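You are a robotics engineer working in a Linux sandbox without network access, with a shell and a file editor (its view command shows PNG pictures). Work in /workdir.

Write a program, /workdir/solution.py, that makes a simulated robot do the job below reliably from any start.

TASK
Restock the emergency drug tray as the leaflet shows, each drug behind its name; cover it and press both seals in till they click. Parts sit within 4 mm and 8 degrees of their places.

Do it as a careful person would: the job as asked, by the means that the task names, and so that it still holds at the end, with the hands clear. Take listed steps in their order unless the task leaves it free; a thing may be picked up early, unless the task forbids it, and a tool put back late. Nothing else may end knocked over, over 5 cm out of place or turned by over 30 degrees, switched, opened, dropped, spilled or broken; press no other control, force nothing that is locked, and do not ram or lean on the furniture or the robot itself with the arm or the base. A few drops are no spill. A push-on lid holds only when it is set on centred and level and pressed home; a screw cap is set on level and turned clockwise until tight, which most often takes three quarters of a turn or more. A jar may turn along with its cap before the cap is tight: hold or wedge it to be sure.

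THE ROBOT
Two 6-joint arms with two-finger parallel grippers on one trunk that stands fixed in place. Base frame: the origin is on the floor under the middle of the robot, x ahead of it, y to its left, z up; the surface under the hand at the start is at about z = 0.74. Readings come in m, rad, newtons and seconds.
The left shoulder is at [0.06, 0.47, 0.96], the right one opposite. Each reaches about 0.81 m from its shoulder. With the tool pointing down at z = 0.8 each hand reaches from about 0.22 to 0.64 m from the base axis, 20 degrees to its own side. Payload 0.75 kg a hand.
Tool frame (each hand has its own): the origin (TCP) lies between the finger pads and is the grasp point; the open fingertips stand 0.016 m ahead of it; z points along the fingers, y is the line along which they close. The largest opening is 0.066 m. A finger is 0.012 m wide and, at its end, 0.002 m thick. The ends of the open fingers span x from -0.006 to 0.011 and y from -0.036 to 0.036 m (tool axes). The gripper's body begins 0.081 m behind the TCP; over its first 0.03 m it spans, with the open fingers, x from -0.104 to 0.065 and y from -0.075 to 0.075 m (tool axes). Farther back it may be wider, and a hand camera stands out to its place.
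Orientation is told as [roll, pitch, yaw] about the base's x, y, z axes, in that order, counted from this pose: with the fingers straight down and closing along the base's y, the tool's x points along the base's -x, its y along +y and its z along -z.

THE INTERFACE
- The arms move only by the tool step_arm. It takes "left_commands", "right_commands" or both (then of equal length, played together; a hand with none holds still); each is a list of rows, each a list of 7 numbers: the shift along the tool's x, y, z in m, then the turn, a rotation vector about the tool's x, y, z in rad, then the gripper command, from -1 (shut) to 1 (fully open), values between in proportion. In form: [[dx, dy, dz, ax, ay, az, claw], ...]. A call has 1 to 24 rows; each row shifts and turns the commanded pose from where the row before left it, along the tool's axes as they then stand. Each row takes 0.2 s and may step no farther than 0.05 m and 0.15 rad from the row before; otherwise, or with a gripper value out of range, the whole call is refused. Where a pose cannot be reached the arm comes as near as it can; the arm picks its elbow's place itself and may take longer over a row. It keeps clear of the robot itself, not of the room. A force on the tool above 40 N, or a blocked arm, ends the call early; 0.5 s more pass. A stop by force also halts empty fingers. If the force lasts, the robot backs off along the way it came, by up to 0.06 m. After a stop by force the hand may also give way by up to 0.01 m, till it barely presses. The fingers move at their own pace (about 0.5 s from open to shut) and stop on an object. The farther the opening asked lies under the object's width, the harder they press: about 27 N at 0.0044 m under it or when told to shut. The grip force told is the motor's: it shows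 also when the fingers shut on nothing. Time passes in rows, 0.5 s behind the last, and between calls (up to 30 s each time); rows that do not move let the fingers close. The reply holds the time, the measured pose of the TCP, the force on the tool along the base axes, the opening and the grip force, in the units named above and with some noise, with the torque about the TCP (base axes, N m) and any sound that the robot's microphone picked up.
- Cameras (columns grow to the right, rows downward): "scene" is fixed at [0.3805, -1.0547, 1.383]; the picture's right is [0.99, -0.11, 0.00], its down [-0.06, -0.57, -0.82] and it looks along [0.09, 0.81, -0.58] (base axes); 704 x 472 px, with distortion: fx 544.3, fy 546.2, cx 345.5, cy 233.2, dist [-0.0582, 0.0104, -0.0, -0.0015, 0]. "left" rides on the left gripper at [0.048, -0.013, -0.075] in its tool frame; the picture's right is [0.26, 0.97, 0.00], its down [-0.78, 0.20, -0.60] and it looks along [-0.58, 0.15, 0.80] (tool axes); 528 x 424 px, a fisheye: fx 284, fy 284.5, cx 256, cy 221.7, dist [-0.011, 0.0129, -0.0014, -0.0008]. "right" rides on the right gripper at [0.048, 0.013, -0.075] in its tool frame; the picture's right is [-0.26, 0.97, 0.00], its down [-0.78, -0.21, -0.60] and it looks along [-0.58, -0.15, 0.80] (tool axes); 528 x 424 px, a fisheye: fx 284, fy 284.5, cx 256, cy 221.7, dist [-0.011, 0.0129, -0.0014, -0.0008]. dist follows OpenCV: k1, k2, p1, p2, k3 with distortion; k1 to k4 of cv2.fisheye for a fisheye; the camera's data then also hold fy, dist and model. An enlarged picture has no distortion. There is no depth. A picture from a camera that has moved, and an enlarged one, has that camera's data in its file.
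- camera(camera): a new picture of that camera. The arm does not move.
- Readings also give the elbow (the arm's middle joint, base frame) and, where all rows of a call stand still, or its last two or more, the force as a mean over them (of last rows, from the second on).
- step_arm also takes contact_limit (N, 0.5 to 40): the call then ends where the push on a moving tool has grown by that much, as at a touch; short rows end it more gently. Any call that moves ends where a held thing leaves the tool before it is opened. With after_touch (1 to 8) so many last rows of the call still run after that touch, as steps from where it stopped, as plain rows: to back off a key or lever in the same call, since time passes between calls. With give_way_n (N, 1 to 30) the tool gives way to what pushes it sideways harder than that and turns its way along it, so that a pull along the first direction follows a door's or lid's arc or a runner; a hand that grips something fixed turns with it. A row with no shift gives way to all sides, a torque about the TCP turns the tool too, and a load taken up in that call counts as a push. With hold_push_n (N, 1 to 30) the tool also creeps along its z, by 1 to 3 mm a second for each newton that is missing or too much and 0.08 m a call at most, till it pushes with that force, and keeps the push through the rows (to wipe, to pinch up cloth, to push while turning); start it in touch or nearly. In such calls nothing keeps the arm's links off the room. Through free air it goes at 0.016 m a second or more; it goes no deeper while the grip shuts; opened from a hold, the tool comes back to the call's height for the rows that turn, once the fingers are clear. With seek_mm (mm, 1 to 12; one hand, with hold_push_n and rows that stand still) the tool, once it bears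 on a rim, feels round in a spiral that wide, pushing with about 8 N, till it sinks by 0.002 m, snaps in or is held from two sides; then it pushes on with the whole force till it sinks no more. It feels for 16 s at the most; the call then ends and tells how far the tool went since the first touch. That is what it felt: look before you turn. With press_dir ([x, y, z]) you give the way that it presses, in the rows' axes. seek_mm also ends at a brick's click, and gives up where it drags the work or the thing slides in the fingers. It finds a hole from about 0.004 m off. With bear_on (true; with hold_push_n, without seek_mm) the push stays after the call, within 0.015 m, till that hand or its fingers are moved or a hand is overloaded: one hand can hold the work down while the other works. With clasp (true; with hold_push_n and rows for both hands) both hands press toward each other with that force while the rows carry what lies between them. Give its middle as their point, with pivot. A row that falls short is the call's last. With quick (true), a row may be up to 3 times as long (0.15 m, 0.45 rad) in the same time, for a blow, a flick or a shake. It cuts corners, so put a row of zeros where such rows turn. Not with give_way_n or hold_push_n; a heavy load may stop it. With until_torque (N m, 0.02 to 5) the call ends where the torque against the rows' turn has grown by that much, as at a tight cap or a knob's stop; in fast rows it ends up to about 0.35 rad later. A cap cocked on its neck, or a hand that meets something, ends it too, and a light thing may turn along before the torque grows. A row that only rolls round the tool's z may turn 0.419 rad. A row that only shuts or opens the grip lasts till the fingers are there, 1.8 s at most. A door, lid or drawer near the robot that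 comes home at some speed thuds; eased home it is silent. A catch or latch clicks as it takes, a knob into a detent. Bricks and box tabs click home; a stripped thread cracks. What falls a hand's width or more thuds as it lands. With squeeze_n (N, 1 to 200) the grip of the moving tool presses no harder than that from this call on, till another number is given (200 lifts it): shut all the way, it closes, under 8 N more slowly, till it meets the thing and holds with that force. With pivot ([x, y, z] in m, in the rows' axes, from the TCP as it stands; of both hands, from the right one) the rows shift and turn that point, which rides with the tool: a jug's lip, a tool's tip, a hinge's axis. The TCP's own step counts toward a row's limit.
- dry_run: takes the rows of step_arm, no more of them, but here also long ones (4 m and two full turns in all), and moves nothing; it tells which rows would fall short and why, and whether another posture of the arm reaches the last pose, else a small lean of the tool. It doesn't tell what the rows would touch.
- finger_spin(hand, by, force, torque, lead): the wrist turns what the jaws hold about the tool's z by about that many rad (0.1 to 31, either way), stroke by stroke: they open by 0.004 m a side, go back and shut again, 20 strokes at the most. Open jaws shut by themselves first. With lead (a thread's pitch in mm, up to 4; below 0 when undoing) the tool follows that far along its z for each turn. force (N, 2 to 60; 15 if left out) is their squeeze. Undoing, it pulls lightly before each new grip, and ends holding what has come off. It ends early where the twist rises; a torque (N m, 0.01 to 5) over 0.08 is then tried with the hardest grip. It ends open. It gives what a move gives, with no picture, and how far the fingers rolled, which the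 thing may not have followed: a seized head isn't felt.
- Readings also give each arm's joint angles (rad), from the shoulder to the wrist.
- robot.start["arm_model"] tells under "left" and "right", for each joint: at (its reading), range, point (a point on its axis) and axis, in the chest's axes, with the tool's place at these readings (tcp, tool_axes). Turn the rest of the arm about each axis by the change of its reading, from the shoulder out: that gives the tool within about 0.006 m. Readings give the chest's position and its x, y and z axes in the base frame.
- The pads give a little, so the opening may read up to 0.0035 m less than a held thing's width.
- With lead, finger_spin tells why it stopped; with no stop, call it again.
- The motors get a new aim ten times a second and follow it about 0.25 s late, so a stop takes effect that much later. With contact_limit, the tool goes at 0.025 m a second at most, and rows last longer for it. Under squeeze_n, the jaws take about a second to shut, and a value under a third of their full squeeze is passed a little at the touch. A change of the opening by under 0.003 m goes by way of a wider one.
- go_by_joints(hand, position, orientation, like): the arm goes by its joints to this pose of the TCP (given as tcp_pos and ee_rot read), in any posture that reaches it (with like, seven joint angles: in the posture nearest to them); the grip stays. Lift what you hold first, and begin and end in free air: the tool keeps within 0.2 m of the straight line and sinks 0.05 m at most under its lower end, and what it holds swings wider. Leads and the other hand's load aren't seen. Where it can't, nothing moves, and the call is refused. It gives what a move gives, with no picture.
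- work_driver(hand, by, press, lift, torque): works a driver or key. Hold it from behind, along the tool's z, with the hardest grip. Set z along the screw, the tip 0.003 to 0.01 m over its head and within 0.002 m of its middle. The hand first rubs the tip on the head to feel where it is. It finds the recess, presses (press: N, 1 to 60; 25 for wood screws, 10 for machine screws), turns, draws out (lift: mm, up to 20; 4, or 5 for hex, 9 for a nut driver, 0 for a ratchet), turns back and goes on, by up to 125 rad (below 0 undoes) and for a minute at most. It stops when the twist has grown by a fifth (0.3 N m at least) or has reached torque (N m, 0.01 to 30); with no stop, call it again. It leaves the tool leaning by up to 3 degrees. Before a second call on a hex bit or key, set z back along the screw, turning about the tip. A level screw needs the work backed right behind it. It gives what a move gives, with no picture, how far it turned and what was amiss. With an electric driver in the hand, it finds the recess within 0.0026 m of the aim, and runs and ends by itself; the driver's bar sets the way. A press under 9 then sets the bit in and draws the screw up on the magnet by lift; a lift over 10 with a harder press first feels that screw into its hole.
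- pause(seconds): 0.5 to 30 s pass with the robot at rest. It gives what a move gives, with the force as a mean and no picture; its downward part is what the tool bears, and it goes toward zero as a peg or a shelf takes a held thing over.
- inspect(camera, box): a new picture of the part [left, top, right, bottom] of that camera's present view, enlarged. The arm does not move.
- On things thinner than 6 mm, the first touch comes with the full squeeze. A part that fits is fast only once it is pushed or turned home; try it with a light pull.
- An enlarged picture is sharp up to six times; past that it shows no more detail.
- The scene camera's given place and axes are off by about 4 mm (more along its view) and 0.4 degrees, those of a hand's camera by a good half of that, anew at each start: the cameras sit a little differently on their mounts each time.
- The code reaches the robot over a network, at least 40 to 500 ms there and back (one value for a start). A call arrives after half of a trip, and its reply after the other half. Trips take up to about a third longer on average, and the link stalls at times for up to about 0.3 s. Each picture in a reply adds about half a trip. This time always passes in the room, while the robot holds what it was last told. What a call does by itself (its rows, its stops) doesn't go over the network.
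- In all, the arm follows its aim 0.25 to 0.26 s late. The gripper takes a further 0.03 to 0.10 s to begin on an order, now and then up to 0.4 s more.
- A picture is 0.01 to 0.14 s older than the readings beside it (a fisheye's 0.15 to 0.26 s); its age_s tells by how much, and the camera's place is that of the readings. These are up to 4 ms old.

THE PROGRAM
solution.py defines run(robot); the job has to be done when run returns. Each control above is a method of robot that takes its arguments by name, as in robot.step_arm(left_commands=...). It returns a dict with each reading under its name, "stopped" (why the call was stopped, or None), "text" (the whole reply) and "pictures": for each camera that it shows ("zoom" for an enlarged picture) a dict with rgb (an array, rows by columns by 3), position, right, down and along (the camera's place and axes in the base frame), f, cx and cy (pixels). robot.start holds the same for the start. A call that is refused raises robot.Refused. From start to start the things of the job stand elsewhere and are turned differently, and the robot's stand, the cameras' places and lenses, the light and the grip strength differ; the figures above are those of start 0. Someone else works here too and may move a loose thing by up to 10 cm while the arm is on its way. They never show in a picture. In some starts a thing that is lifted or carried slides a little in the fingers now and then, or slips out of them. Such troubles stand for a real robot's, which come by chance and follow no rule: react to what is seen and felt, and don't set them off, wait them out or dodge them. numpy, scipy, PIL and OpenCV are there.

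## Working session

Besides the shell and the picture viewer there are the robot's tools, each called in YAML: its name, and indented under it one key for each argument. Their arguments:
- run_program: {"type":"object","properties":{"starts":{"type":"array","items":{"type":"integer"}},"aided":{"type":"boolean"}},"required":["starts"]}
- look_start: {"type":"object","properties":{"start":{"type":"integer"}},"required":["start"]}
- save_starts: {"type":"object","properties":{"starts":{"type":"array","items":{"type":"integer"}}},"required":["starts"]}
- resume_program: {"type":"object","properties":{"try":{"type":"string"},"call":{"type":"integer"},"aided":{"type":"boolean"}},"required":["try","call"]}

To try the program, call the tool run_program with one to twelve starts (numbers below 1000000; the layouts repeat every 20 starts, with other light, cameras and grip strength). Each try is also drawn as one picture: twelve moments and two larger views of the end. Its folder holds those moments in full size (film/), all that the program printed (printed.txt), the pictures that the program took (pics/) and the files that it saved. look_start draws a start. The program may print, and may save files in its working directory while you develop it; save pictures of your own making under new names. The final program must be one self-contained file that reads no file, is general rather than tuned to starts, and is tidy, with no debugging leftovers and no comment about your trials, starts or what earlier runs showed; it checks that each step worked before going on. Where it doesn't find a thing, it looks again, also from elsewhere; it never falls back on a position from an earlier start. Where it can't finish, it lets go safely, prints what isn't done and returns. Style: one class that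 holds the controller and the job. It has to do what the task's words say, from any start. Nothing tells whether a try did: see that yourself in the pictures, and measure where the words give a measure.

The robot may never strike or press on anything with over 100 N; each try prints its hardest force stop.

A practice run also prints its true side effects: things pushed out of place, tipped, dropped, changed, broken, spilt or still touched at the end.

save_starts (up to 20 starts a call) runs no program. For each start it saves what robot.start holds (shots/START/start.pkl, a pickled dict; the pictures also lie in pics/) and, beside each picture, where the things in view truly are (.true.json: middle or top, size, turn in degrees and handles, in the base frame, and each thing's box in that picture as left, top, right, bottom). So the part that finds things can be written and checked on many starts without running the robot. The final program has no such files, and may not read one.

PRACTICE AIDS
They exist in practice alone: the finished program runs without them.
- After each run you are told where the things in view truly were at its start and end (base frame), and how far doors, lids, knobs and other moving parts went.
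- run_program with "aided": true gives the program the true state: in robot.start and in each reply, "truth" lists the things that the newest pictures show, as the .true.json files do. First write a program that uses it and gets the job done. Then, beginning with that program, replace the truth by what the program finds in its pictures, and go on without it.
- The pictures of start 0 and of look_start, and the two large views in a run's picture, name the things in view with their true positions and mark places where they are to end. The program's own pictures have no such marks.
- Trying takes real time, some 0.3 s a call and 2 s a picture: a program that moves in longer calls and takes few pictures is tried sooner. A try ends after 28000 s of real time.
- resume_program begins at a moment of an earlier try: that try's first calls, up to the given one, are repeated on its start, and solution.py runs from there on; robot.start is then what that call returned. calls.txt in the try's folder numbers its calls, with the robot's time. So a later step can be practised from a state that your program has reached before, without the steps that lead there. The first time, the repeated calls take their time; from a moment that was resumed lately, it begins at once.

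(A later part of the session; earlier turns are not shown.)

run_program:
  starts: [113,114,115,116,117,118,119,120,121,122,123,124]

```text
start 113: the program ran to its end; ended at 929 s after 562 calls; force stops 0; side effects: none; picture: runs/050_start113/film.png
truly, at the start (base frame, m): emergency drug tray middle [0.463, -0.279, 0.757], turned -87.0 degrees; adrenaline vial middle [0.383, -0.026, 0.772], turned -115.0 degrees; adrenaline vial middle [0.328, 0.028, 0.772], turned -78.0 degrees; adrenaline vial middle [0.438, 0.082, 0.772], turned -91.0 degrees; atropine vial middle [0.383, 0.136, 0.772], turned -104.0 degrees; atropine vial middle [0.438, -0.026, 0.772], turned -67.0 degrees; atropine vial middle [0.328, 0.136, 0.772], turned -80.0 degrees; naloxone vial middle [0.383, 0.082, 0.772], turned -93.0 degrees; naloxone vial middle [0.438, 0.028, 0.772], turned -106.0 degrees; amiodarone vial middle [0.328, -0.026, 0.772], turned -69.0 degrees; amiodarone vial middle [0.438, 0.136, 0.772], turned -82.0 degrees; lidocaine vial middle [0.328, 0.082, 0.772], turned -95.0 degrees; lidocaine vial middle [0.383, 0.028, 0.772], turned -108.0 degrees; glucose vial middle [0.503, 0.127, 0.782], turned -98.0 degrees; calcium carton middle [0.573, 0.125, 0.779], turned -85.0 degrees; glucose vial middle [0.503, 0.052, 0.782], turned -78.0 degrees
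truly, at the end (base frame, m): emergency drug tray middle [0.463, -0.279, 0.757], turned -87.0 degrees; adrenaline vial middle [0.402, -0.178, 0.78], turned -113.0 degrees; adrenaline vial middle [0.403, -0.22, 0.78], turned -65.0 degrees; adrenaline vial middle [0.406, -0.261, 0.78], turned -58.0 degrees; atropine vial middle [0.414, -0.386, 0.78], turned -102.0 degrees; atropine vial middle [0.409, -0.302, 0.78], turned -45.0 degrees; atropine vial middle [0.411, -0.344, 0.78], turned -78.0 degrees; naloxone vial middle [0.455, -0.217, 0.78], turned -91.0 degrees; naloxone vial middle [0.453, -0.173, 0.78], turned -113.0 degrees; amiodarone vial middle [0.458, -0.258, 0.78], turned -67.0 degrees; amiodarone vial middle [0.461, -0.3, 0.78], turned -70.0 degrees; lidocaine vial middle [0.463, -0.342, 0.78], turned -92.0 degrees; lidocaine vial middle [0.466, -0.384, 0.78], turned -94.0 degrees; glucose vial middle [0.518, -0.243, 0.79], turned -90.0 degrees; calcium carton middle [0.521, -0.31, 0.787], turned -87.0 degrees; glucose vial middle [0.514, -0.179, 0.79], turned -76.0 degrees
Trouble: the glucose slipped out of the fingers
The tray is stocked, covered and sealed.

start 114: the program ran to its end; ended at 771 s after 502 calls; force stops 0; side effects: none; picture: runs/050_start114/film.png
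truly, at the start (base frame, m): emergency drug tray middle [0.503, -0.275, 0.757], turned -90.0 degrees; adrenaline vial middle [0.383, -0.026, 0.772], turned -115.0 degrees; adrenaline vial middle [0.328, 0.028, 0.772], turned -78.0 degrees; adrenaline vial middle [0.438, 0.082, 0.772], turned -91.0 degrees; atropine vial middle [0.383, 0.136, 0.772], turned -104.0 degrees; atropine vial middle [0.438, -0.026, 0.772], turned -67.0 degrees; atropine vial middle [0.328, 0.136, 0.772], turned -80.0 degrees; naloxone vial middle [0.383, 0.082, 0.772], turned -93.0 degrees; naloxone vial middle [0.438, 0.028, 0.772], turned -106.0 degrees; amiodarone vial middle [0.328, -0.026, 0.772], turned -69.0 degrees; amiodarone vial middle [0.438, 0.136, 0.772], turned -82.0 degrees; lidocaine vial middle [0.328, 0.082, 0.772], turned -95.0 degrees; lidocaine vial middle [0.383, 0.028, 0.772], turned -108.0 degrees; glucose vial middle [0.503, 0.127, 0.782], turned -98.0 degrees; calcium carton middle [0.573, 0.125, 0.779], turned -85.0 degrees; glucose vial middle [0.503, 0.052, 0.782], turned -78.0 degrees
truly, at the end (base frame, m): emergency drug tray middle [0.503, -0.275, 0.757], turned -90.0 degrees; adrenaline vial middle [0.448, -0.169, 0.78], turned -116.0 degrees; adrenaline vial middle [0.448, -0.212, 0.78], turned -69.0 degrees; adrenaline vial middle [0.447, -0.254, 0.78], turned -82.0 degrees; atropine vial middle [0.446, -0.379, 0.78], turned -103.0 degrees; atropine vial middle [0.447, -0.296, 0.78], turned -57.0 degrees; atropine vial middle [0.447, -0.337, 0.78], turned -80.0 degrees; naloxone vial middle [0.5, -0.17, 0.78], turned -103.0 degrees; naloxone vial middle [0.499, -0.212, 0.78], turned -106.0 degrees; amiodarone vial middle [0.5, -0.254, 0.78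], turned -59.0 degrees; amiodarone vial middle [0.498, -0.296, 0.78], turned -63.0 degrees; lidocaine vial middle [0.498, -0.338, 0.78], turned -95.0 degrees; lidocaine vial middle [0.498, -0.38, 0.78], turned -98.0 degrees; glucose vial middle [0.559, -0.242, 0.79], turned -98.0 degrees; calcium carton middle [0.56, -0.31, 0.787], turned -91.0 degrees; glucose vial middle [0.56, -0.178, 0.79], turned -78.0 degrees
The tray is stocked, covered and sealed.

start 115: the program ran to its end; ended at 791 s after 497 calls; force stops 0; side effects: none; picture: runs/050_start115/film.png
truly, at the start (base frame, m): emergency drug tray middle [0.442, -0.251, 0.757], turned -90.0 degrees; adrenaline vial middle [0.383, -0.026, 0.772], turned -115.0 degrees; adrenaline vial middle [0.328, 0.028, 0.772], turned -78.0 degrees; adrenaline vial middle [0.438, 0.082, 0.772], turned -91.0 degrees; atropine vial middle [0.383, 0.136, 0.772], turned -104.0 degrees; atropine vial middle [0.438, -0.026, 0.772], turned -67.0 degrees; atropine vial middle [0.328, 0.136, 0.772], turned -80.0 degrees; naloxone vial middle [0.383, 0.082, 0.772], turned -93.0 degrees; naloxone vial middle [0.438, 0.028, 0.772], turned -106.0 degrees; amiodarone vial middle [0.328, -0.026, 0.772], turned -69.0 degrees; amiodarone vial middle [0.438, 0.136, 0.772], turned -82.0 degrees; lidocaine vial middle [0.328, 0.082, 0.772], turned -95.0 degrees; lidocaine vial middle [0.383, 0.028, 0.772], turned -108.0 degrees; glucose vial middle [0.503, 0.127, 0.782], turned -98.0 degrees; calcium carton middle [0.573, 0.125, 0.779], turned -85.0 degrees; glucose vial middle [0.503, 0.052, 0.782], turned -78.0 degrees
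truly, at the end (base frame, m): emergency drug tray middle [0.442, -0.251, 0.757], turned -90.0 degrees; adrenaline vial middle [0.385, -0.146, 0.78], turned -114.0 degrees; adrenaline vial middle [0.386, -0.188, 0.78], turned -67.0 degrees; adrenaline vial middle [0.387, -0.23, 0.78], turned -70.0 degrees; atropine vial middle [0.387, -0.356, 0.78], turned -103.0 degrees; atropine vial middle [0.386, -0.273, 0.78], turned -55.0 degrees; atropine vial middle [0.386, -0.314, 0.78], turned -70.0 degrees; naloxone vial middle [0.438, -0.188, 0.78], turned -93.0 degrees; naloxone vial middle [0.437, -0.146, 0.78], turned -115.0 degrees; amiodarone vial middle [0.437, -0.23, 0.78], turned -69.0 degrees; amiodarone vial middle [0.438, -0.273, 0.78], turned -81.0 degrees; lidocaine vial middle [0.438, -0.314, 0.78], turned -94.0 degrees; lidocaine vial middle [0.439, -0.355, 0.78], turned -107.0 degrees; glucose vial middle [0.499, -0.217, 0.79], turned -97.0 degrees; calcium carton middle [0.498, -0.285, 0.787], turned -90.0 degrees; glucose vial middle [0.499, -0.153, 0.79], turned -67.0 degrees
The tray is stocked, covered and sealed.

start 116: the program ran to its end; ended at 935 s after 521 calls; force stops 0; side effects: none; picture: runs/050_start116/film.png
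truly, at the start (base frame, m): emergency drug tray middle [0.483, -0.24, 0.757], turned -87.0 degrees; adrenaline vial middle [0.383, -0.026, 0.772], turned -115.0 degrees; adrenaline vial middle [0.328, 0.028, 0.772], turned -78.0 degrees; adrenaline vial middle [0.438, 0.082, 0.772], turned -91.0 degrees; atropine vial middle [0.383, 0.136, 0.772], turned -104.0 degrees; atropine vial middle [0.438, -0.026, 0.772], turned -67.0 degrees; atropine vial middle [0.328, 0.136, 0.772], turned -80.0 degrees; naloxone vial middle [0.383, 0.082, 0.772], turned -93.0 degrees; naloxone vial middle [0.438, 0.028, 0.772], turned -106.0 degrees; amiodarone vial middle [0.328, -0.026, 0.772], turned -69.0 degrees; amiodarone vial middle [0.438, 0.136, 0.772], turned -82.0 degrees; lidocaine vial middle [0.328, 0.082, 0.772], turned -95.0 degrees; lidocaine vial middle [0.383, 0.028, 0.772], turned -108.0 degrees; glucose vial middle [0.503, 0.127, 0.782], turned -98.0 degrees; calcium carton middle [0.573, 0.125, 0.779], turned -85.0 degrees; glucose vial middle [0.503, 0.052, 0.782], turned -78.0 degrees
truly, at the end (base frame, m): emergency drug tray middle [0.483, -0.24, 0.757], turned -87.0 degrees; adrenaline vial middle [0.422, -0.137, 0.78], turned -111.0 degrees; adrenaline vial middle [0.423, -0.181, 0.78], turned -65.0 degrees; adrenaline vial middle [0.427, -0.222, 0.78], turned -77.0 degrees; atropine vial middle [0.434, -0.347, 0.78], turned -104.0 degrees; atropine vial middle [0.428, -0.264, 0.78], turned -43.0 degrees; atropine vial middle [0.431, -0.305, 0.78], turned -76.0 degrees; naloxone vial middle [0.473, -0.134, 0.78], turned -100.0 degrees; naloxone vial middle [0.476, -0.177, 0.78], turned -102.0 degrees; amiodarone vial middle [0.477, -0.219, 0.78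], turned -66.0 degrees; amiodarone vial middle [0.48, -0.261, 0.78], turned -70.0 degrees; lidocaine vial middle [0.483, -0.303, 0.78], turned -84.0 degrees; lidocaine vial middle [0.485, -0.344, 0.78], turned -110.0 degrees; glucose vial middle [0.538, -0.203, 0.79], turned -94.0 degrees; calcium carton middle [0.543, -0.27, 0.787], turned -87.0 degrees; glucose vial middle [0.535, -0.14, 0.79], turned -86.0 degrees
The tray is stocked, covered and sealed.

start 117: the program ran to its end; ended at 881 s after 514 calls; force stops 0; side effects: none; picture: runs/050_start117/film.png
truly, at the start (base frame, m): emergency drug tray middle [0.502, -0.243, 0.757], turned -95.0 degrees; adrenaline vial middle [0.383, -0.026, 0.772], turned -115.0 degrees; adrenaline vial middle [0.328, 0.028, 0.772], turned -78.0 degrees; adrenaline vial middle [0.438, 0.082, 0.772], turned -91.0 degrees; atropine vial middle [0.383, 0.136, 0.772], turned -104.0 degrees; atropine vial middle [0.438, -0.026, 0.772], turned -67.0 degrees; atropine vial middle [0.328, 0.136, 0.772], turned -80.0 degrees; naloxone vial middle [0.383, 0.082, 0.772], turned -93.0 degrees; naloxone vial middle [0.438, 0.028, 0.772], turned -106.0 degrees; amiodarone vial middle [0.328, -0.026, 0.772], turned -69.0 degrees; amiodarone vial middle [0.438, 0.136, 0.772], turned -82.0 degrees; lidocaine vial middle [0.328, 0.082, 0.772], turned -95.0 degrees; lidocaine vial middle [0.383, 0.028, 0.772], turned -108.0 degrees; glucose vial middle [0.503, 0.127, 0.782], turned -98.0 degrees; calcium carton middle [0.573, 0.125, 0.779], turned -85.0 degrees; glucose vial middle [0.503, 0.052, 0.782], turned -78.0 degrees
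truly, at the end (base frame, m): emergency drug tray middle [0.502, -0.243, 0.757], turned -95.0 degrees; adrenaline vial middle [0.451, -0.176, 0.78], turned -100.0 degrees; adrenaline vial middle [0.454, -0.134, 0.78], turned -83.0 degrees; adrenaline vial middle [0.448, -0.218, 0.78], turned -76.0 degrees; atropine vial middle [0.438, -0.342, 0.78], turned -109.0 degrees; atropine vial middle [0.444, -0.26, 0.78], turned -62.0 degrees; atropine vial middle [0.442, -0.301, 0.78], turned -79.0 degrees; naloxone vial middle [0.504, -0.18, 0.78], turned -98.0 degrees; naloxone vial middle [0.507, -0.137, 0.78], turned -121.0 degrees; amiodarone vial middle [0.499, -0.222, 0.78], turned -74.0 degrees; amiodarone vial middle [0.496, -0.263, 0.78], turned -78.0 degrees; lidocaine vial middle [0.493, -0.305, 0.78], turned -100.0 degrees; lidocaine vial middle [0.489, -0.347, 0.78], turned -103.0 degrees; glucose vial middle [0.561, -0.214, 0.79], turned -103.0 degrees; calcium carton middle [0.556, -0.282, 0.787], turned -95.0 degrees; glucose vial middle [0.566, -0.15, 0.79], turned -93.0 degrees
The tray is stocked, covered and sealed.

start 118: the program ran to its end; ended at 922 s after 555 calls; force stops 0; side effects: none; picture: runs/050_start118/film.png
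truly, at the start (base frame, m): emergency drug tray middle [0.48, -0.244, 0.757], turned -91.0 degrees; adrenaline vial middle [0.383, -0.026, 0.772], turned -115.0 degrees; adrenaline vial middle [0.328, 0.028, 0.772], turned -78.0 degrees; adrenaline vial middle [0.438, 0.082, 0.772], turned -91.0 degrees; atropine vial middle [0.383, 0.136, 0.772], turned -104.0 degrees; atropine vial middle [0.438, -0.026, 0.772], turned -67.0 degrees; atropine vial middle [0.328, 0.136, 0.772], turned -80.0 degrees; naloxone vial middle [0.383, 0.082, 0.772], turned -93.0 degrees; naloxone vial middle [0.438, 0.028, 0.772], turned -106.0 degrees; amiodarone vial middle [0.328, -0.026, 0.772], turned -69.0 degrees; amiodarone vial middle [0.438, 0.136, 0.772], turned -82.0 degrees; lidocaine vial middle [0.328, 0.082, 0.772], turned -95.0 degrees; lidocaine vial middle [0.383, 0.028, 0.772], turned -108.0 degrees; glucose vial middle [0.503, 0.127, 0.782], turned -98.0 degrees; calcium carton middle [0.573, 0.125, 0.779], turned -85.0 degrees; glucose vial middle [0.503, 0.052, 0.782], turned -78.0 degrees
truly, at the end (base frame, m): emergency drug tray middle [0.48, -0.244, 0.757], turned -91.0 degrees; adrenaline vial middle [0.425, -0.138, 0.78], turned -117.0 degrees; adrenaline vial middle [0.425, -0.18, 0.78], turned -69.0 degrees; adrenaline vial middle [0.424, -0.223, 0.78], turned -76.0 degrees; atropine vial middle [0.422, -0.348, 0.78], turned -105.0 degrees; atropine vial middle [0.424, -0.264, 0.78], turned -57.0 degrees; atropine vial middle [0.424, -0.306, 0.78], turned -71.0 degrees; naloxone vial middle [0.476, -0.181, 0.78], turned -123.0 degrees; naloxone vial middle [0.477, -0.139, 0.78], turned -87.0 degrees; amiodarone vial middle [0.476, -0.223, 0.78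], turned -73.0 degrees; amiodarone vial middle [0.477, -0.266, 0.78], turned -79.0 degrees; lidocaine vial middle [0.475, -0.306, 0.78], turned -95.0 degrees; lidocaine vial middle [0.474, -0.349, 0.78], turned -99.0 degrees; glucose vial middle [0.537, -0.21, 0.79], turned -105.0 degrees; calcium carton middle [0.536, -0.278, 0.787], turned -91.0 degrees; glucose vial middle [0.537, -0.147, 0.79], turned -68.0 degrees
Trouble: the glucose slipped out of the fingers
The tray is stocked, covered and sealed.

start 119: the program ran to its end; ended at 863 s after 548 calls; force stops 0; side effects: none; picture: runs/050_start119/film.png
truly, at the start (base frame, m): emergency drug tray middle [0.467, -0.269, 0.757], turned -89.0 degrees; adrenaline vial middle [0.383, -0.026, 0.772], turned -115.0 degrees; adrenaline vial middle [0.328, 0.028, 0.772], turned -78.0 degrees; adrenaline vial middle [0.438, 0.082, 0.772], turned -91.0 degrees; atropine vial middle [0.383, 0.136, 0.772], turned -104.0 degrees; atropine vial middle [0.438, -0.026, 0.772], turned -67.0 degrees; atropine vial middle [0.328, 0.136, 0.772], turned -80.0 degrees; naloxone vial middle [0.383, 0.082, 0.772], turned -93.0 degrees; naloxone vial middle [0.438, 0.028, 0.772], turned -106.0 degrees; amiodarone vial middle [0.328, -0.026, 0.772], turned -69.0 degrees; amiodarone vial middle [0.438, 0.136, 0.772], turned -82.0 degrees; lidocaine vial middle [0.328, 0.082, 0.772], turned -95.0 degrees; lidocaine vial middle [0.383, 0.028, 0.772], turned -108.0 degrees; glucose vial middle [0.503, 0.127, 0.782], turned -98.0 degrees; calcium carton middle [0.573, 0.125, 0.779], turned -85.0 degrees; glucose vial middle [0.503, 0.052, 0.782], turned -78.0 degrees
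truly, at the end (base frame, m): emergency drug tray middle [0.467, -0.269, 0.757], turned -89.0 degrees; adrenaline vial middle [0.409, -0.206, 0.78], turned -94.0 degrees; adrenaline vial middle [0.408, -0.165, 0.78], turned -78.0 degrees; adrenaline vial middle [0.41, -0.249, 0.78], turned -81.0 degrees; atropine vial middle [0.412, -0.375, 0.78], turned -104.0 degrees; atropine vial middle [0.41, -0.291, 0.78], turned -46.0 degrees; atropine vial middle [0.411, -0.333, 0.78], turned -80.0 degrees; naloxone vial middle [0.462, -0.205, 0.78], turned -132.0 degrees; naloxone vial middle [0.46, -0.164, 0.78], turned -105.0 degrees; amiodarone vial middle [0.462, -0.247, 0.78], turned -68.0 degrees; amiodarone vial middle [0.463, -0.289, 0.78], turned -72.0 degrees; lidocaine vial middle [0.463, -0.331, 0.78], turned -94.0 degrees; lidocaine vial middle [0.464, -0.374, 0.78], turned -97.0 degrees; glucose vial middle [0.522, -0.235, 0.79], turned -97.0 degrees; calcium carton middle [0.524, -0.301, 0.787], turned -89.0 degrees; glucose vial middle [0.521, -0.17, 0.79], turned -77.0 degrees
The tray is stocked, covered and sealed.

start 120: the program ran to its end; ended at 1240 s after 769 calls; force stops 0; side effects: none; picture: runs/050_start120/film.png
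truly, at the start (base frame, m): emergency drug tray middle [0.503, -0.254, 0.757], turned -98.0 degrees; adrenaline vial middle [0.383, -0.026, 0.772], turned -115.0 degrees; adrenaline vial middle [0.328, 0.028, 0.772], turned -78.0 degrees; adrenaline vial middle [0.438, 0.082, 0.772], turned -91.0 degrees; atropine vial middle [0.383, 0.136, 0.772], turned -104.0 degrees; atropine vial middle [0.438, -0.026, 0.772], turned -67.0 degrees; atropine vial middle [0.328, 0.136, 0.772], turned -80.0 degrees; naloxone vial middle [0.383, 0.082, 0.772], turned -93.0 degrees; naloxone vial middle [0.438, 0.028, 0.772], turned -106.0 degrees; amiodarone vial middle [0.328, -0.026, 0.772], turned -69.0 degrees; amiodarone vial middle [0.438, 0.136, 0.772], turned -82.0 degrees; lidocaine vial middle [0.328, 0.082, 0.772], turned -95.0 degrees; lidocaine vial middle [0.383, 0.028, 0.772], turned -108.0 degrees; glucose vial middle [0.503, 0.127, 0.782], turned -98.0 degrees; calcium carton middle [0.573, 0.125, 0.779], turned -85.0 degrees; glucose vial middle [0.503, 0.052, 0.782], turned -78.0 degrees
truly, at the end (base frame, m): emergency drug tray middle [0.503, -0.254, 0.757], turned -98.0 degrees; adrenaline vial middle [0.456, -0.183, 0.78], turned -102.0 degrees; adrenaline vial middle [0.463, -0.142, 0.78], turned -85.0 degrees; adrenaline vial middle [0.451, -0.224, 0.78], turned -77.0 degrees; atropine vial middle [0.434, -0.349, 0.78], turned -101.0 degrees; atropine vial middle [0.444, -0.267, 0.78], turned -64.0 degrees; atropine vial middle [0.44, -0.308, 0.78], turned -77.0 degrees; naloxone vial middle [0.508, -0.19, 0.78], turned -127.0 degrees; naloxone vial middle [0.514, -0.148, 0.78], turned -114.0 degrees; amiodarone vial middle [0.502, -0.232, 0.78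], turned -77.0 degrees; amiodarone vial middle [0.496, -0.273, 0.78], turned -81.0 degrees; lidocaine vial middle [0.491, -0.315, 0.78], turned -93.0 degrees; lidocaine vial middle [0.485, -0.356, 0.78], turned -114.0 degrees; glucose vial middle [0.572, -0.165, 0.79], turned -106.0 degrees; calcium carton middle [0.555, -0.294, 0.787], turned -98.0 degrees; glucose vial middle [0.564, -0.228, 0.79], turned 169.0 degrees
Trouble: the glucose slipped out of the fingers
Trouble: the seal cannot be put in its place as it is held
Trouble: the seal cannot be put in its place as it is held
Trouble: no hand can take the seal to its place
Trouble: no hand can take the seal to its place
Trouble: no hand can take the seal to its place
Trouble: no hand can take the seal to its place
Not done: 1 x press in a seal.

start 121: the program ran to its end; ended at 808 s after 529 calls; force stops 0; side effects: none; picture: runs/050_start121/film.png
truly, at the start (base frame, m): emergency drug tray middle [0.475, -0.274, 0.757], turned -87.0 degrees; adrenaline vial middle [0.383, -0.026, 0.772], turned -115.0 degrees; adrenaline vial middle [0.328, 0.028, 0.772], turned -78.0 degrees; adrenaline vial middle [0.438, 0.082, 0.772], turned -91.0 degrees; atropine vial middle [0.383, 0.136, 0.772], turned -104.0 degrees; atropine vial middle [0.438, -0.026, 0.772], turned -67.0 degrees; atropine vial middle [0.328, 0.136, 0.772], turned -80.0 degrees; naloxone vial middle [0.383, 0.082, 0.772], turned -93.0 degrees; naloxone vial middle [0.438, 0.028, 0.772], turned -106.0 degrees; amiodarone vial middle [0.328, -0.026, 0.772], turned -69.0 degrees; amiodarone vial middle [0.438, 0.136, 0.772], turned -82.0 degrees; lidocaine vial middle [0.328, 0.082, 0.772], turned -95.0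 degrees; lidocaine vial middle [0.383, 0.028, 0.772], turned -108.0 degrees; glucose vial middle [0.503, 0.127, 0.782], turned -98.0 degrees; calcium carton middle [0.573, 0.125, 0.779], turned -85.0 degrees; glucose vial middle [0.503, 0.052, 0.782], turned -78.0 degrees
truly, at the end (base frame, m): emergency drug tray middle [0.475, -0.274, 0.757], turned -87.0 degrees; adrenaline vial middle [0.413, -0.173, 0.78], turned -111.0 degrees; adrenaline vial middle [0.414, -0.215, 0.78], turned -64.0 degrees; adrenaline vial middle [0.417, -0.257, 0.78], turned -68.0 degrees; atropine vial middle [0.425, -0.383, 0.78], turned -101.0 degrees; atropine vial middle [0.419, -0.298, 0.78], turned -53.0 degrees; atropine vial middle [0.422, -0.341, 0.78], turned -76.0 degrees; naloxone vial middle [0.464, -0.17, 0.78], turned -119.0 degrees; naloxone vial middle [0.467, -0.212, 0.78], turned -102.0 degrees; amiodarone vial middle [0.469, -0.253, 0.78], turned -65.0 degrees; amiodarone vial middle [0.472, -0.295, 0.78], turned -68.0 degrees; lidocaine vial middle [0.474, -0.337, 0.78], turned -90.0 degrees; lidocaine vial middle [0.476, -0.379, 0.78], turned -94.0 degrees; glucose vial middle [0.53, -0.237, 0.79], turned -92.0 degrees; calcium carton middle [0.533, -0.304, 0.787], turned -87.0 degrees; glucose vial middle [0.525, -0.174, 0.79], turned -74.0 degrees
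The tray is stocked, covered and sealed.

start 122: the program ran to its end; ended at 833 s after 523 calls; force stops 0; side effects: none; picture: runs/050_start122/film.png
truly, at the start (base frame, m): emergency drug tray middle [0.499, -0.261, 0.757], turned -90.0 degrees; adrenaline vial middle [0.383, -0.026, 0.772], turned -115.0 degrees; adrenaline vial middle [0.328, 0.028, 0.772], turned -78.0 degrees; adrenaline vial middle [0.438, 0.082, 0.772], turned -91.0 degrees; atropine vial middle [0.383, 0.136, 0.772], turned -104.0 degrees; atropine vial middle [0.438, -0.026, 0.772], turned -67.0 degrees; atropine vial middle [0.328, 0.136, 0.772], turned -80.0 degrees; naloxone vial middle [0.383, 0.082, 0.772], turned -93.0 degrees; naloxone vial middle [0.438, 0.028, 0.772], turned -106.0 degrees; amiodarone vial middle [0.328, -0.026, 0.772], turned -69.0 degrees; amiodarone vial middle [0.438, 0.136, 0.772], turned -82.0 degrees; lidocaine vial middle [0.328, 0.082, 0.772], turned -95.0 degrees; lidocaine vial middle [0.383, 0.028, 0.772], turned -108.0 degrees; glucose vial middle [0.503, 0.127, 0.782], turned -98.0 degrees; calcium carton middle [0.573, 0.125, 0.779], turned -85.0 degrees; glucose vial middle [0.503, 0.052, 0.782], turned -78.0 degrees
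truly, at the end (base frame, m): emergency drug tray middle [0.499, -0.261, 0.757], turned -90.0 degrees; adrenaline vial middle [0.444, -0.156, 0.78], turned -116.0 degrees; adrenaline vial middle [0.443, -0.199, 0.78], turned -68.0 degrees; adrenaline vial middle [0.444, -0.24, 0.78], turned -72.0 degrees; atropine vial middle [0.442, -0.365, 0.78], turned -104.0 degrees; atropine vial middle [0.443, -0.283, 0.78], turned -57.0 degrees; atropine vial middle [0.444, -0.325, 0.78], turned -80.0 degrees; naloxone vial middle [0.495, -0.199, 0.78], turned -93.0 degrees; naloxone vial middle [0.495, -0.157, 0.78], turned -126.0 degrees; amiodarone vial middle [0.496, -0.241, 0.78], turned -59.0 degrees; amiodarone vial middle [0.496, -0.283, 0.78], turned -73.0 degrees; lidocaine vial middle [0.496, -0.325, 0.78], turned -95.0 degrees; lidocaine vial middle [0.495, -0.367, 0.78], turned -108.0 degrees; glucose vial middle [0.555, -0.228, 0.79], turned -98.0 degrees; calcium carton middle [0.557, -0.295, 0.787], turned -91.0 degrees; glucose vial middle [0.556, -0.164, 0.79], turned -78.0 degrees
The tray is stocked, covered and sealed.

start 123: the program ran to its end; ended at 788 s after 519 calls; force stops 0; side effects: none; picture: runs/050_start123/film.png
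truly, at the start (base frame, m): emergency drug tray middle [0.459, -0.256, 0.757], turned -94.0 degrees; adrenaline vial middle [0.383, -0.026, 0.772], turned -115.0 degrees; adrenaline vial middle [0.328, 0.028, 0.772], turned -78.0 degrees; adrenaline vial middle [0.438, 0.082, 0.772], turned -91.0 degrees; atropine vial middle [0.383, 0.136, 0.772], turned -104.0 degrees; atropine vial middle [0.438, -0.026, 0.772], turned -67.0 degrees; atropine vial middle [0.328, 0.136, 0.772], turned -80.0 degrees; naloxone vial middle [0.383, 0.082, 0.772], turned -93.0 degrees; naloxone vial middle [0.438, 0.028, 0.772], turned -106.0 degrees; amiodarone vial middle [0.328, -0.026, 0.772], turned -69.0 degrees; amiodarone vial middle [0.438, 0.136, 0.772], turned -82.0 degrees; lidocaine vial middle [0.328, 0.082, 0.772], turned -95.0 degrees; lidocaine vial middle [0.383, 0.028, 0.772], turned -108.0 degrees; glucose vial middle [0.503, 0.127, 0.782], turned -98.0 degrees; calcium carton middle [0.573, 0.125, 0.779], turned -85.0 degrees; glucose vial middle [0.503, 0.052, 0.782], turned -78.0 degrees
truly, at the end (base frame, m): emergency drug tray middle [0.459, -0.256, 0.757], turned -94.0 degrees; adrenaline vial middle [0.407, -0.188, 0.78], turned -98.0 degrees; adrenaline vial middle [0.41, -0.146, 0.78], turned -81.0 degrees; adrenaline vial middle [0.404, -0.23, 0.78], turned -64.0 degrees; atropine vial middle [0.396, -0.356, 0.78], turned -107.0 degrees; atropine vial middle [0.401, -0.272, 0.78], turned -50.0 degrees; atropine vial middle [0.399, -0.314, 0.78], turned -77.0 degrees; naloxone vial middle [0.461, -0.15, 0.78], turned -107.0 degrees; naloxone vial middle [0.458, -0.192, 0.78], turned -109.0 degrees; amiodarone vial middle [0.456, -0.234, 0.78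], turned -72.0 degrees; amiodarone vial middle [0.453, -0.275, 0.78], turned -76.0 degrees; lidocaine vial middle [0.451, -0.317, 0.78], turned -94.0 degrees; lidocaine vial middle [0.447, -0.359, 0.78], turned -101.0 degrees; glucose vial middle [0.517, -0.224, 0.79], turned -101.0 degrees; calcium carton middle [0.513, -0.292, 0.787], turned -94.0 degrees; glucose vial middle [0.521, -0.162, 0.79], turned -81.0 degrees
The tray is stocked, covered and sealed.

start 124: the program ran to its end; ended at 962 s after 510 calls; force stops 0; side effects: none; picture: runs/050_start124/film.png
truly, at the start (base frame, m): emergency drug tray middle [0.479, -0.244, 0.757], turned -88.0 degrees; adrenaline vial middle [0.383, -0.026, 0.772], turned -115.0 degrees; adrenaline vial middle [0.328, 0.028, 0.772], turned -78.0 degrees; adrenaline vial middle [0.438, 0.082, 0.772], turned -91.0 degrees; atropine vial middle [0.383, 0.136, 0.772], turned -104.0 degrees; atropine vial middle [0.438, -0.026, 0.772], turned -67.0 degrees; atropine vial middle [0.328, 0.136, 0.772], turned -80.0 degrees; naloxone vial middle [0.383, 0.082, 0.772], turned -93.0 degrees; naloxone vial middle [0.438, 0.028, 0.772], turned -106.0 degrees; amiodarone vial middle [0.328, -0.026, 0.772], turned -69.0 degrees; amiodarone vial middle [0.438, 0.136, 0.772], turned -82.0 degrees; lidocaine vial middle [0.328, 0.082, 0.772], turned -95.0 degrees; lidocaine vial middle [0.383, 0.028, 0.772], turned -108.0 degrees; glucose vial middle [0.503, 0.127, 0.782], turned -98.0 degrees; calcium carton middle [0.573, 0.125, 0.779], turned -85.0 degrees; glucose vial middle [0.503, 0.052, 0.782], turned -78.0 degrees
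truly, at the end (base frame, m): emergency drug tray middle [0.478, -0.244, 0.757], turned -88.0 degrees; adrenaline vial middle [0.42, -0.141, 0.78], turned -115.0 degrees; adrenaline vial middle [0.42, -0.183, 0.78], turned -67.0 degrees; adrenaline vial middle [0.422, -0.225, 0.78], turned -59.0 degrees; atropine vial middle [0.425, -0.35, 0.78], turned -103.0 degrees; atropine vial middle [0.423, -0.266, 0.78], turned -56.0 degrees; atropine vial middle [0.424, -0.309, 0.78], turned -79.0 degrees; naloxone vial middle [0.47, -0.139, 0.78], turned -102.0 degrees; naloxone vial middle [0.472, -0.181, 0.78], turned -75.0 degrees; amiodarone vial middle [0.473, -0.223, 0.78], turned -70.0 degrees; amiodarone vial middle [0.475, -0.265, 0.78], turned -61.0 degrees; lidocaine vial middle [0.477, -0.306, 0.78], turned -94.0 degrees; lidocaine vial middle [0.478, -0.349, 0.78], turned -87.0 degrees; glucose vial middle [0.534, -0.208, 0.79], turned -97.0 degrees; calcium carton middle [0.537, -0.275, 0.787], turned -88.0 degrees; glucose vial middle [0.531, -0.143, 0.79], turned -77.0 degrees
The tray is stocked, covered and sealed.
```

```bash
cd /workdir; cat > w/seq.py <<'E'
import cv2,glob,numpy as np,os,sys
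run,lo,hi=sys.argv[1],int(sys.argv[2]),int(sys.argv[3]); S=int(sys.argv[4]) if len(sys.argv)>4 else 300; C=int(sys.argv[5]) if len(sys.argv)>5 else 6
calls=[l.split() for l in open(f'runs/{run}/calls.txt')]
pc=[c for c in calls if len(c)>3 and c[3] in('inspect','camera')]
fs=sorted(glob.glob(f'runs/{run}/pics/*.png'))[-len(pc):]
sel=[(c,f) for c,f in zip(pc,fs) if lo<=int(c[0])<=hi]
ims=[]
for c,f in sel:
    im=cv2.resize(cv2.imread(f),(S,S),interpolation=cv2.INTER_AREA); cv2.putText(im,c[0]+' '+os.path.basename(f)[:3],(4,16),0,.55,(0,0,255),2); ims.append(im)
print(len(ims))
while len(ims)%C: ims.append(np.zeros_like(ims[0]))
cv2.imwrite('w/a.png',np.vstack([np.hstack(ims[i:i+C]) for i in range(0,len(ims),C)]))
E
python3 w/seq.py 050_start120 490 690 260 7
```

```text
54
```

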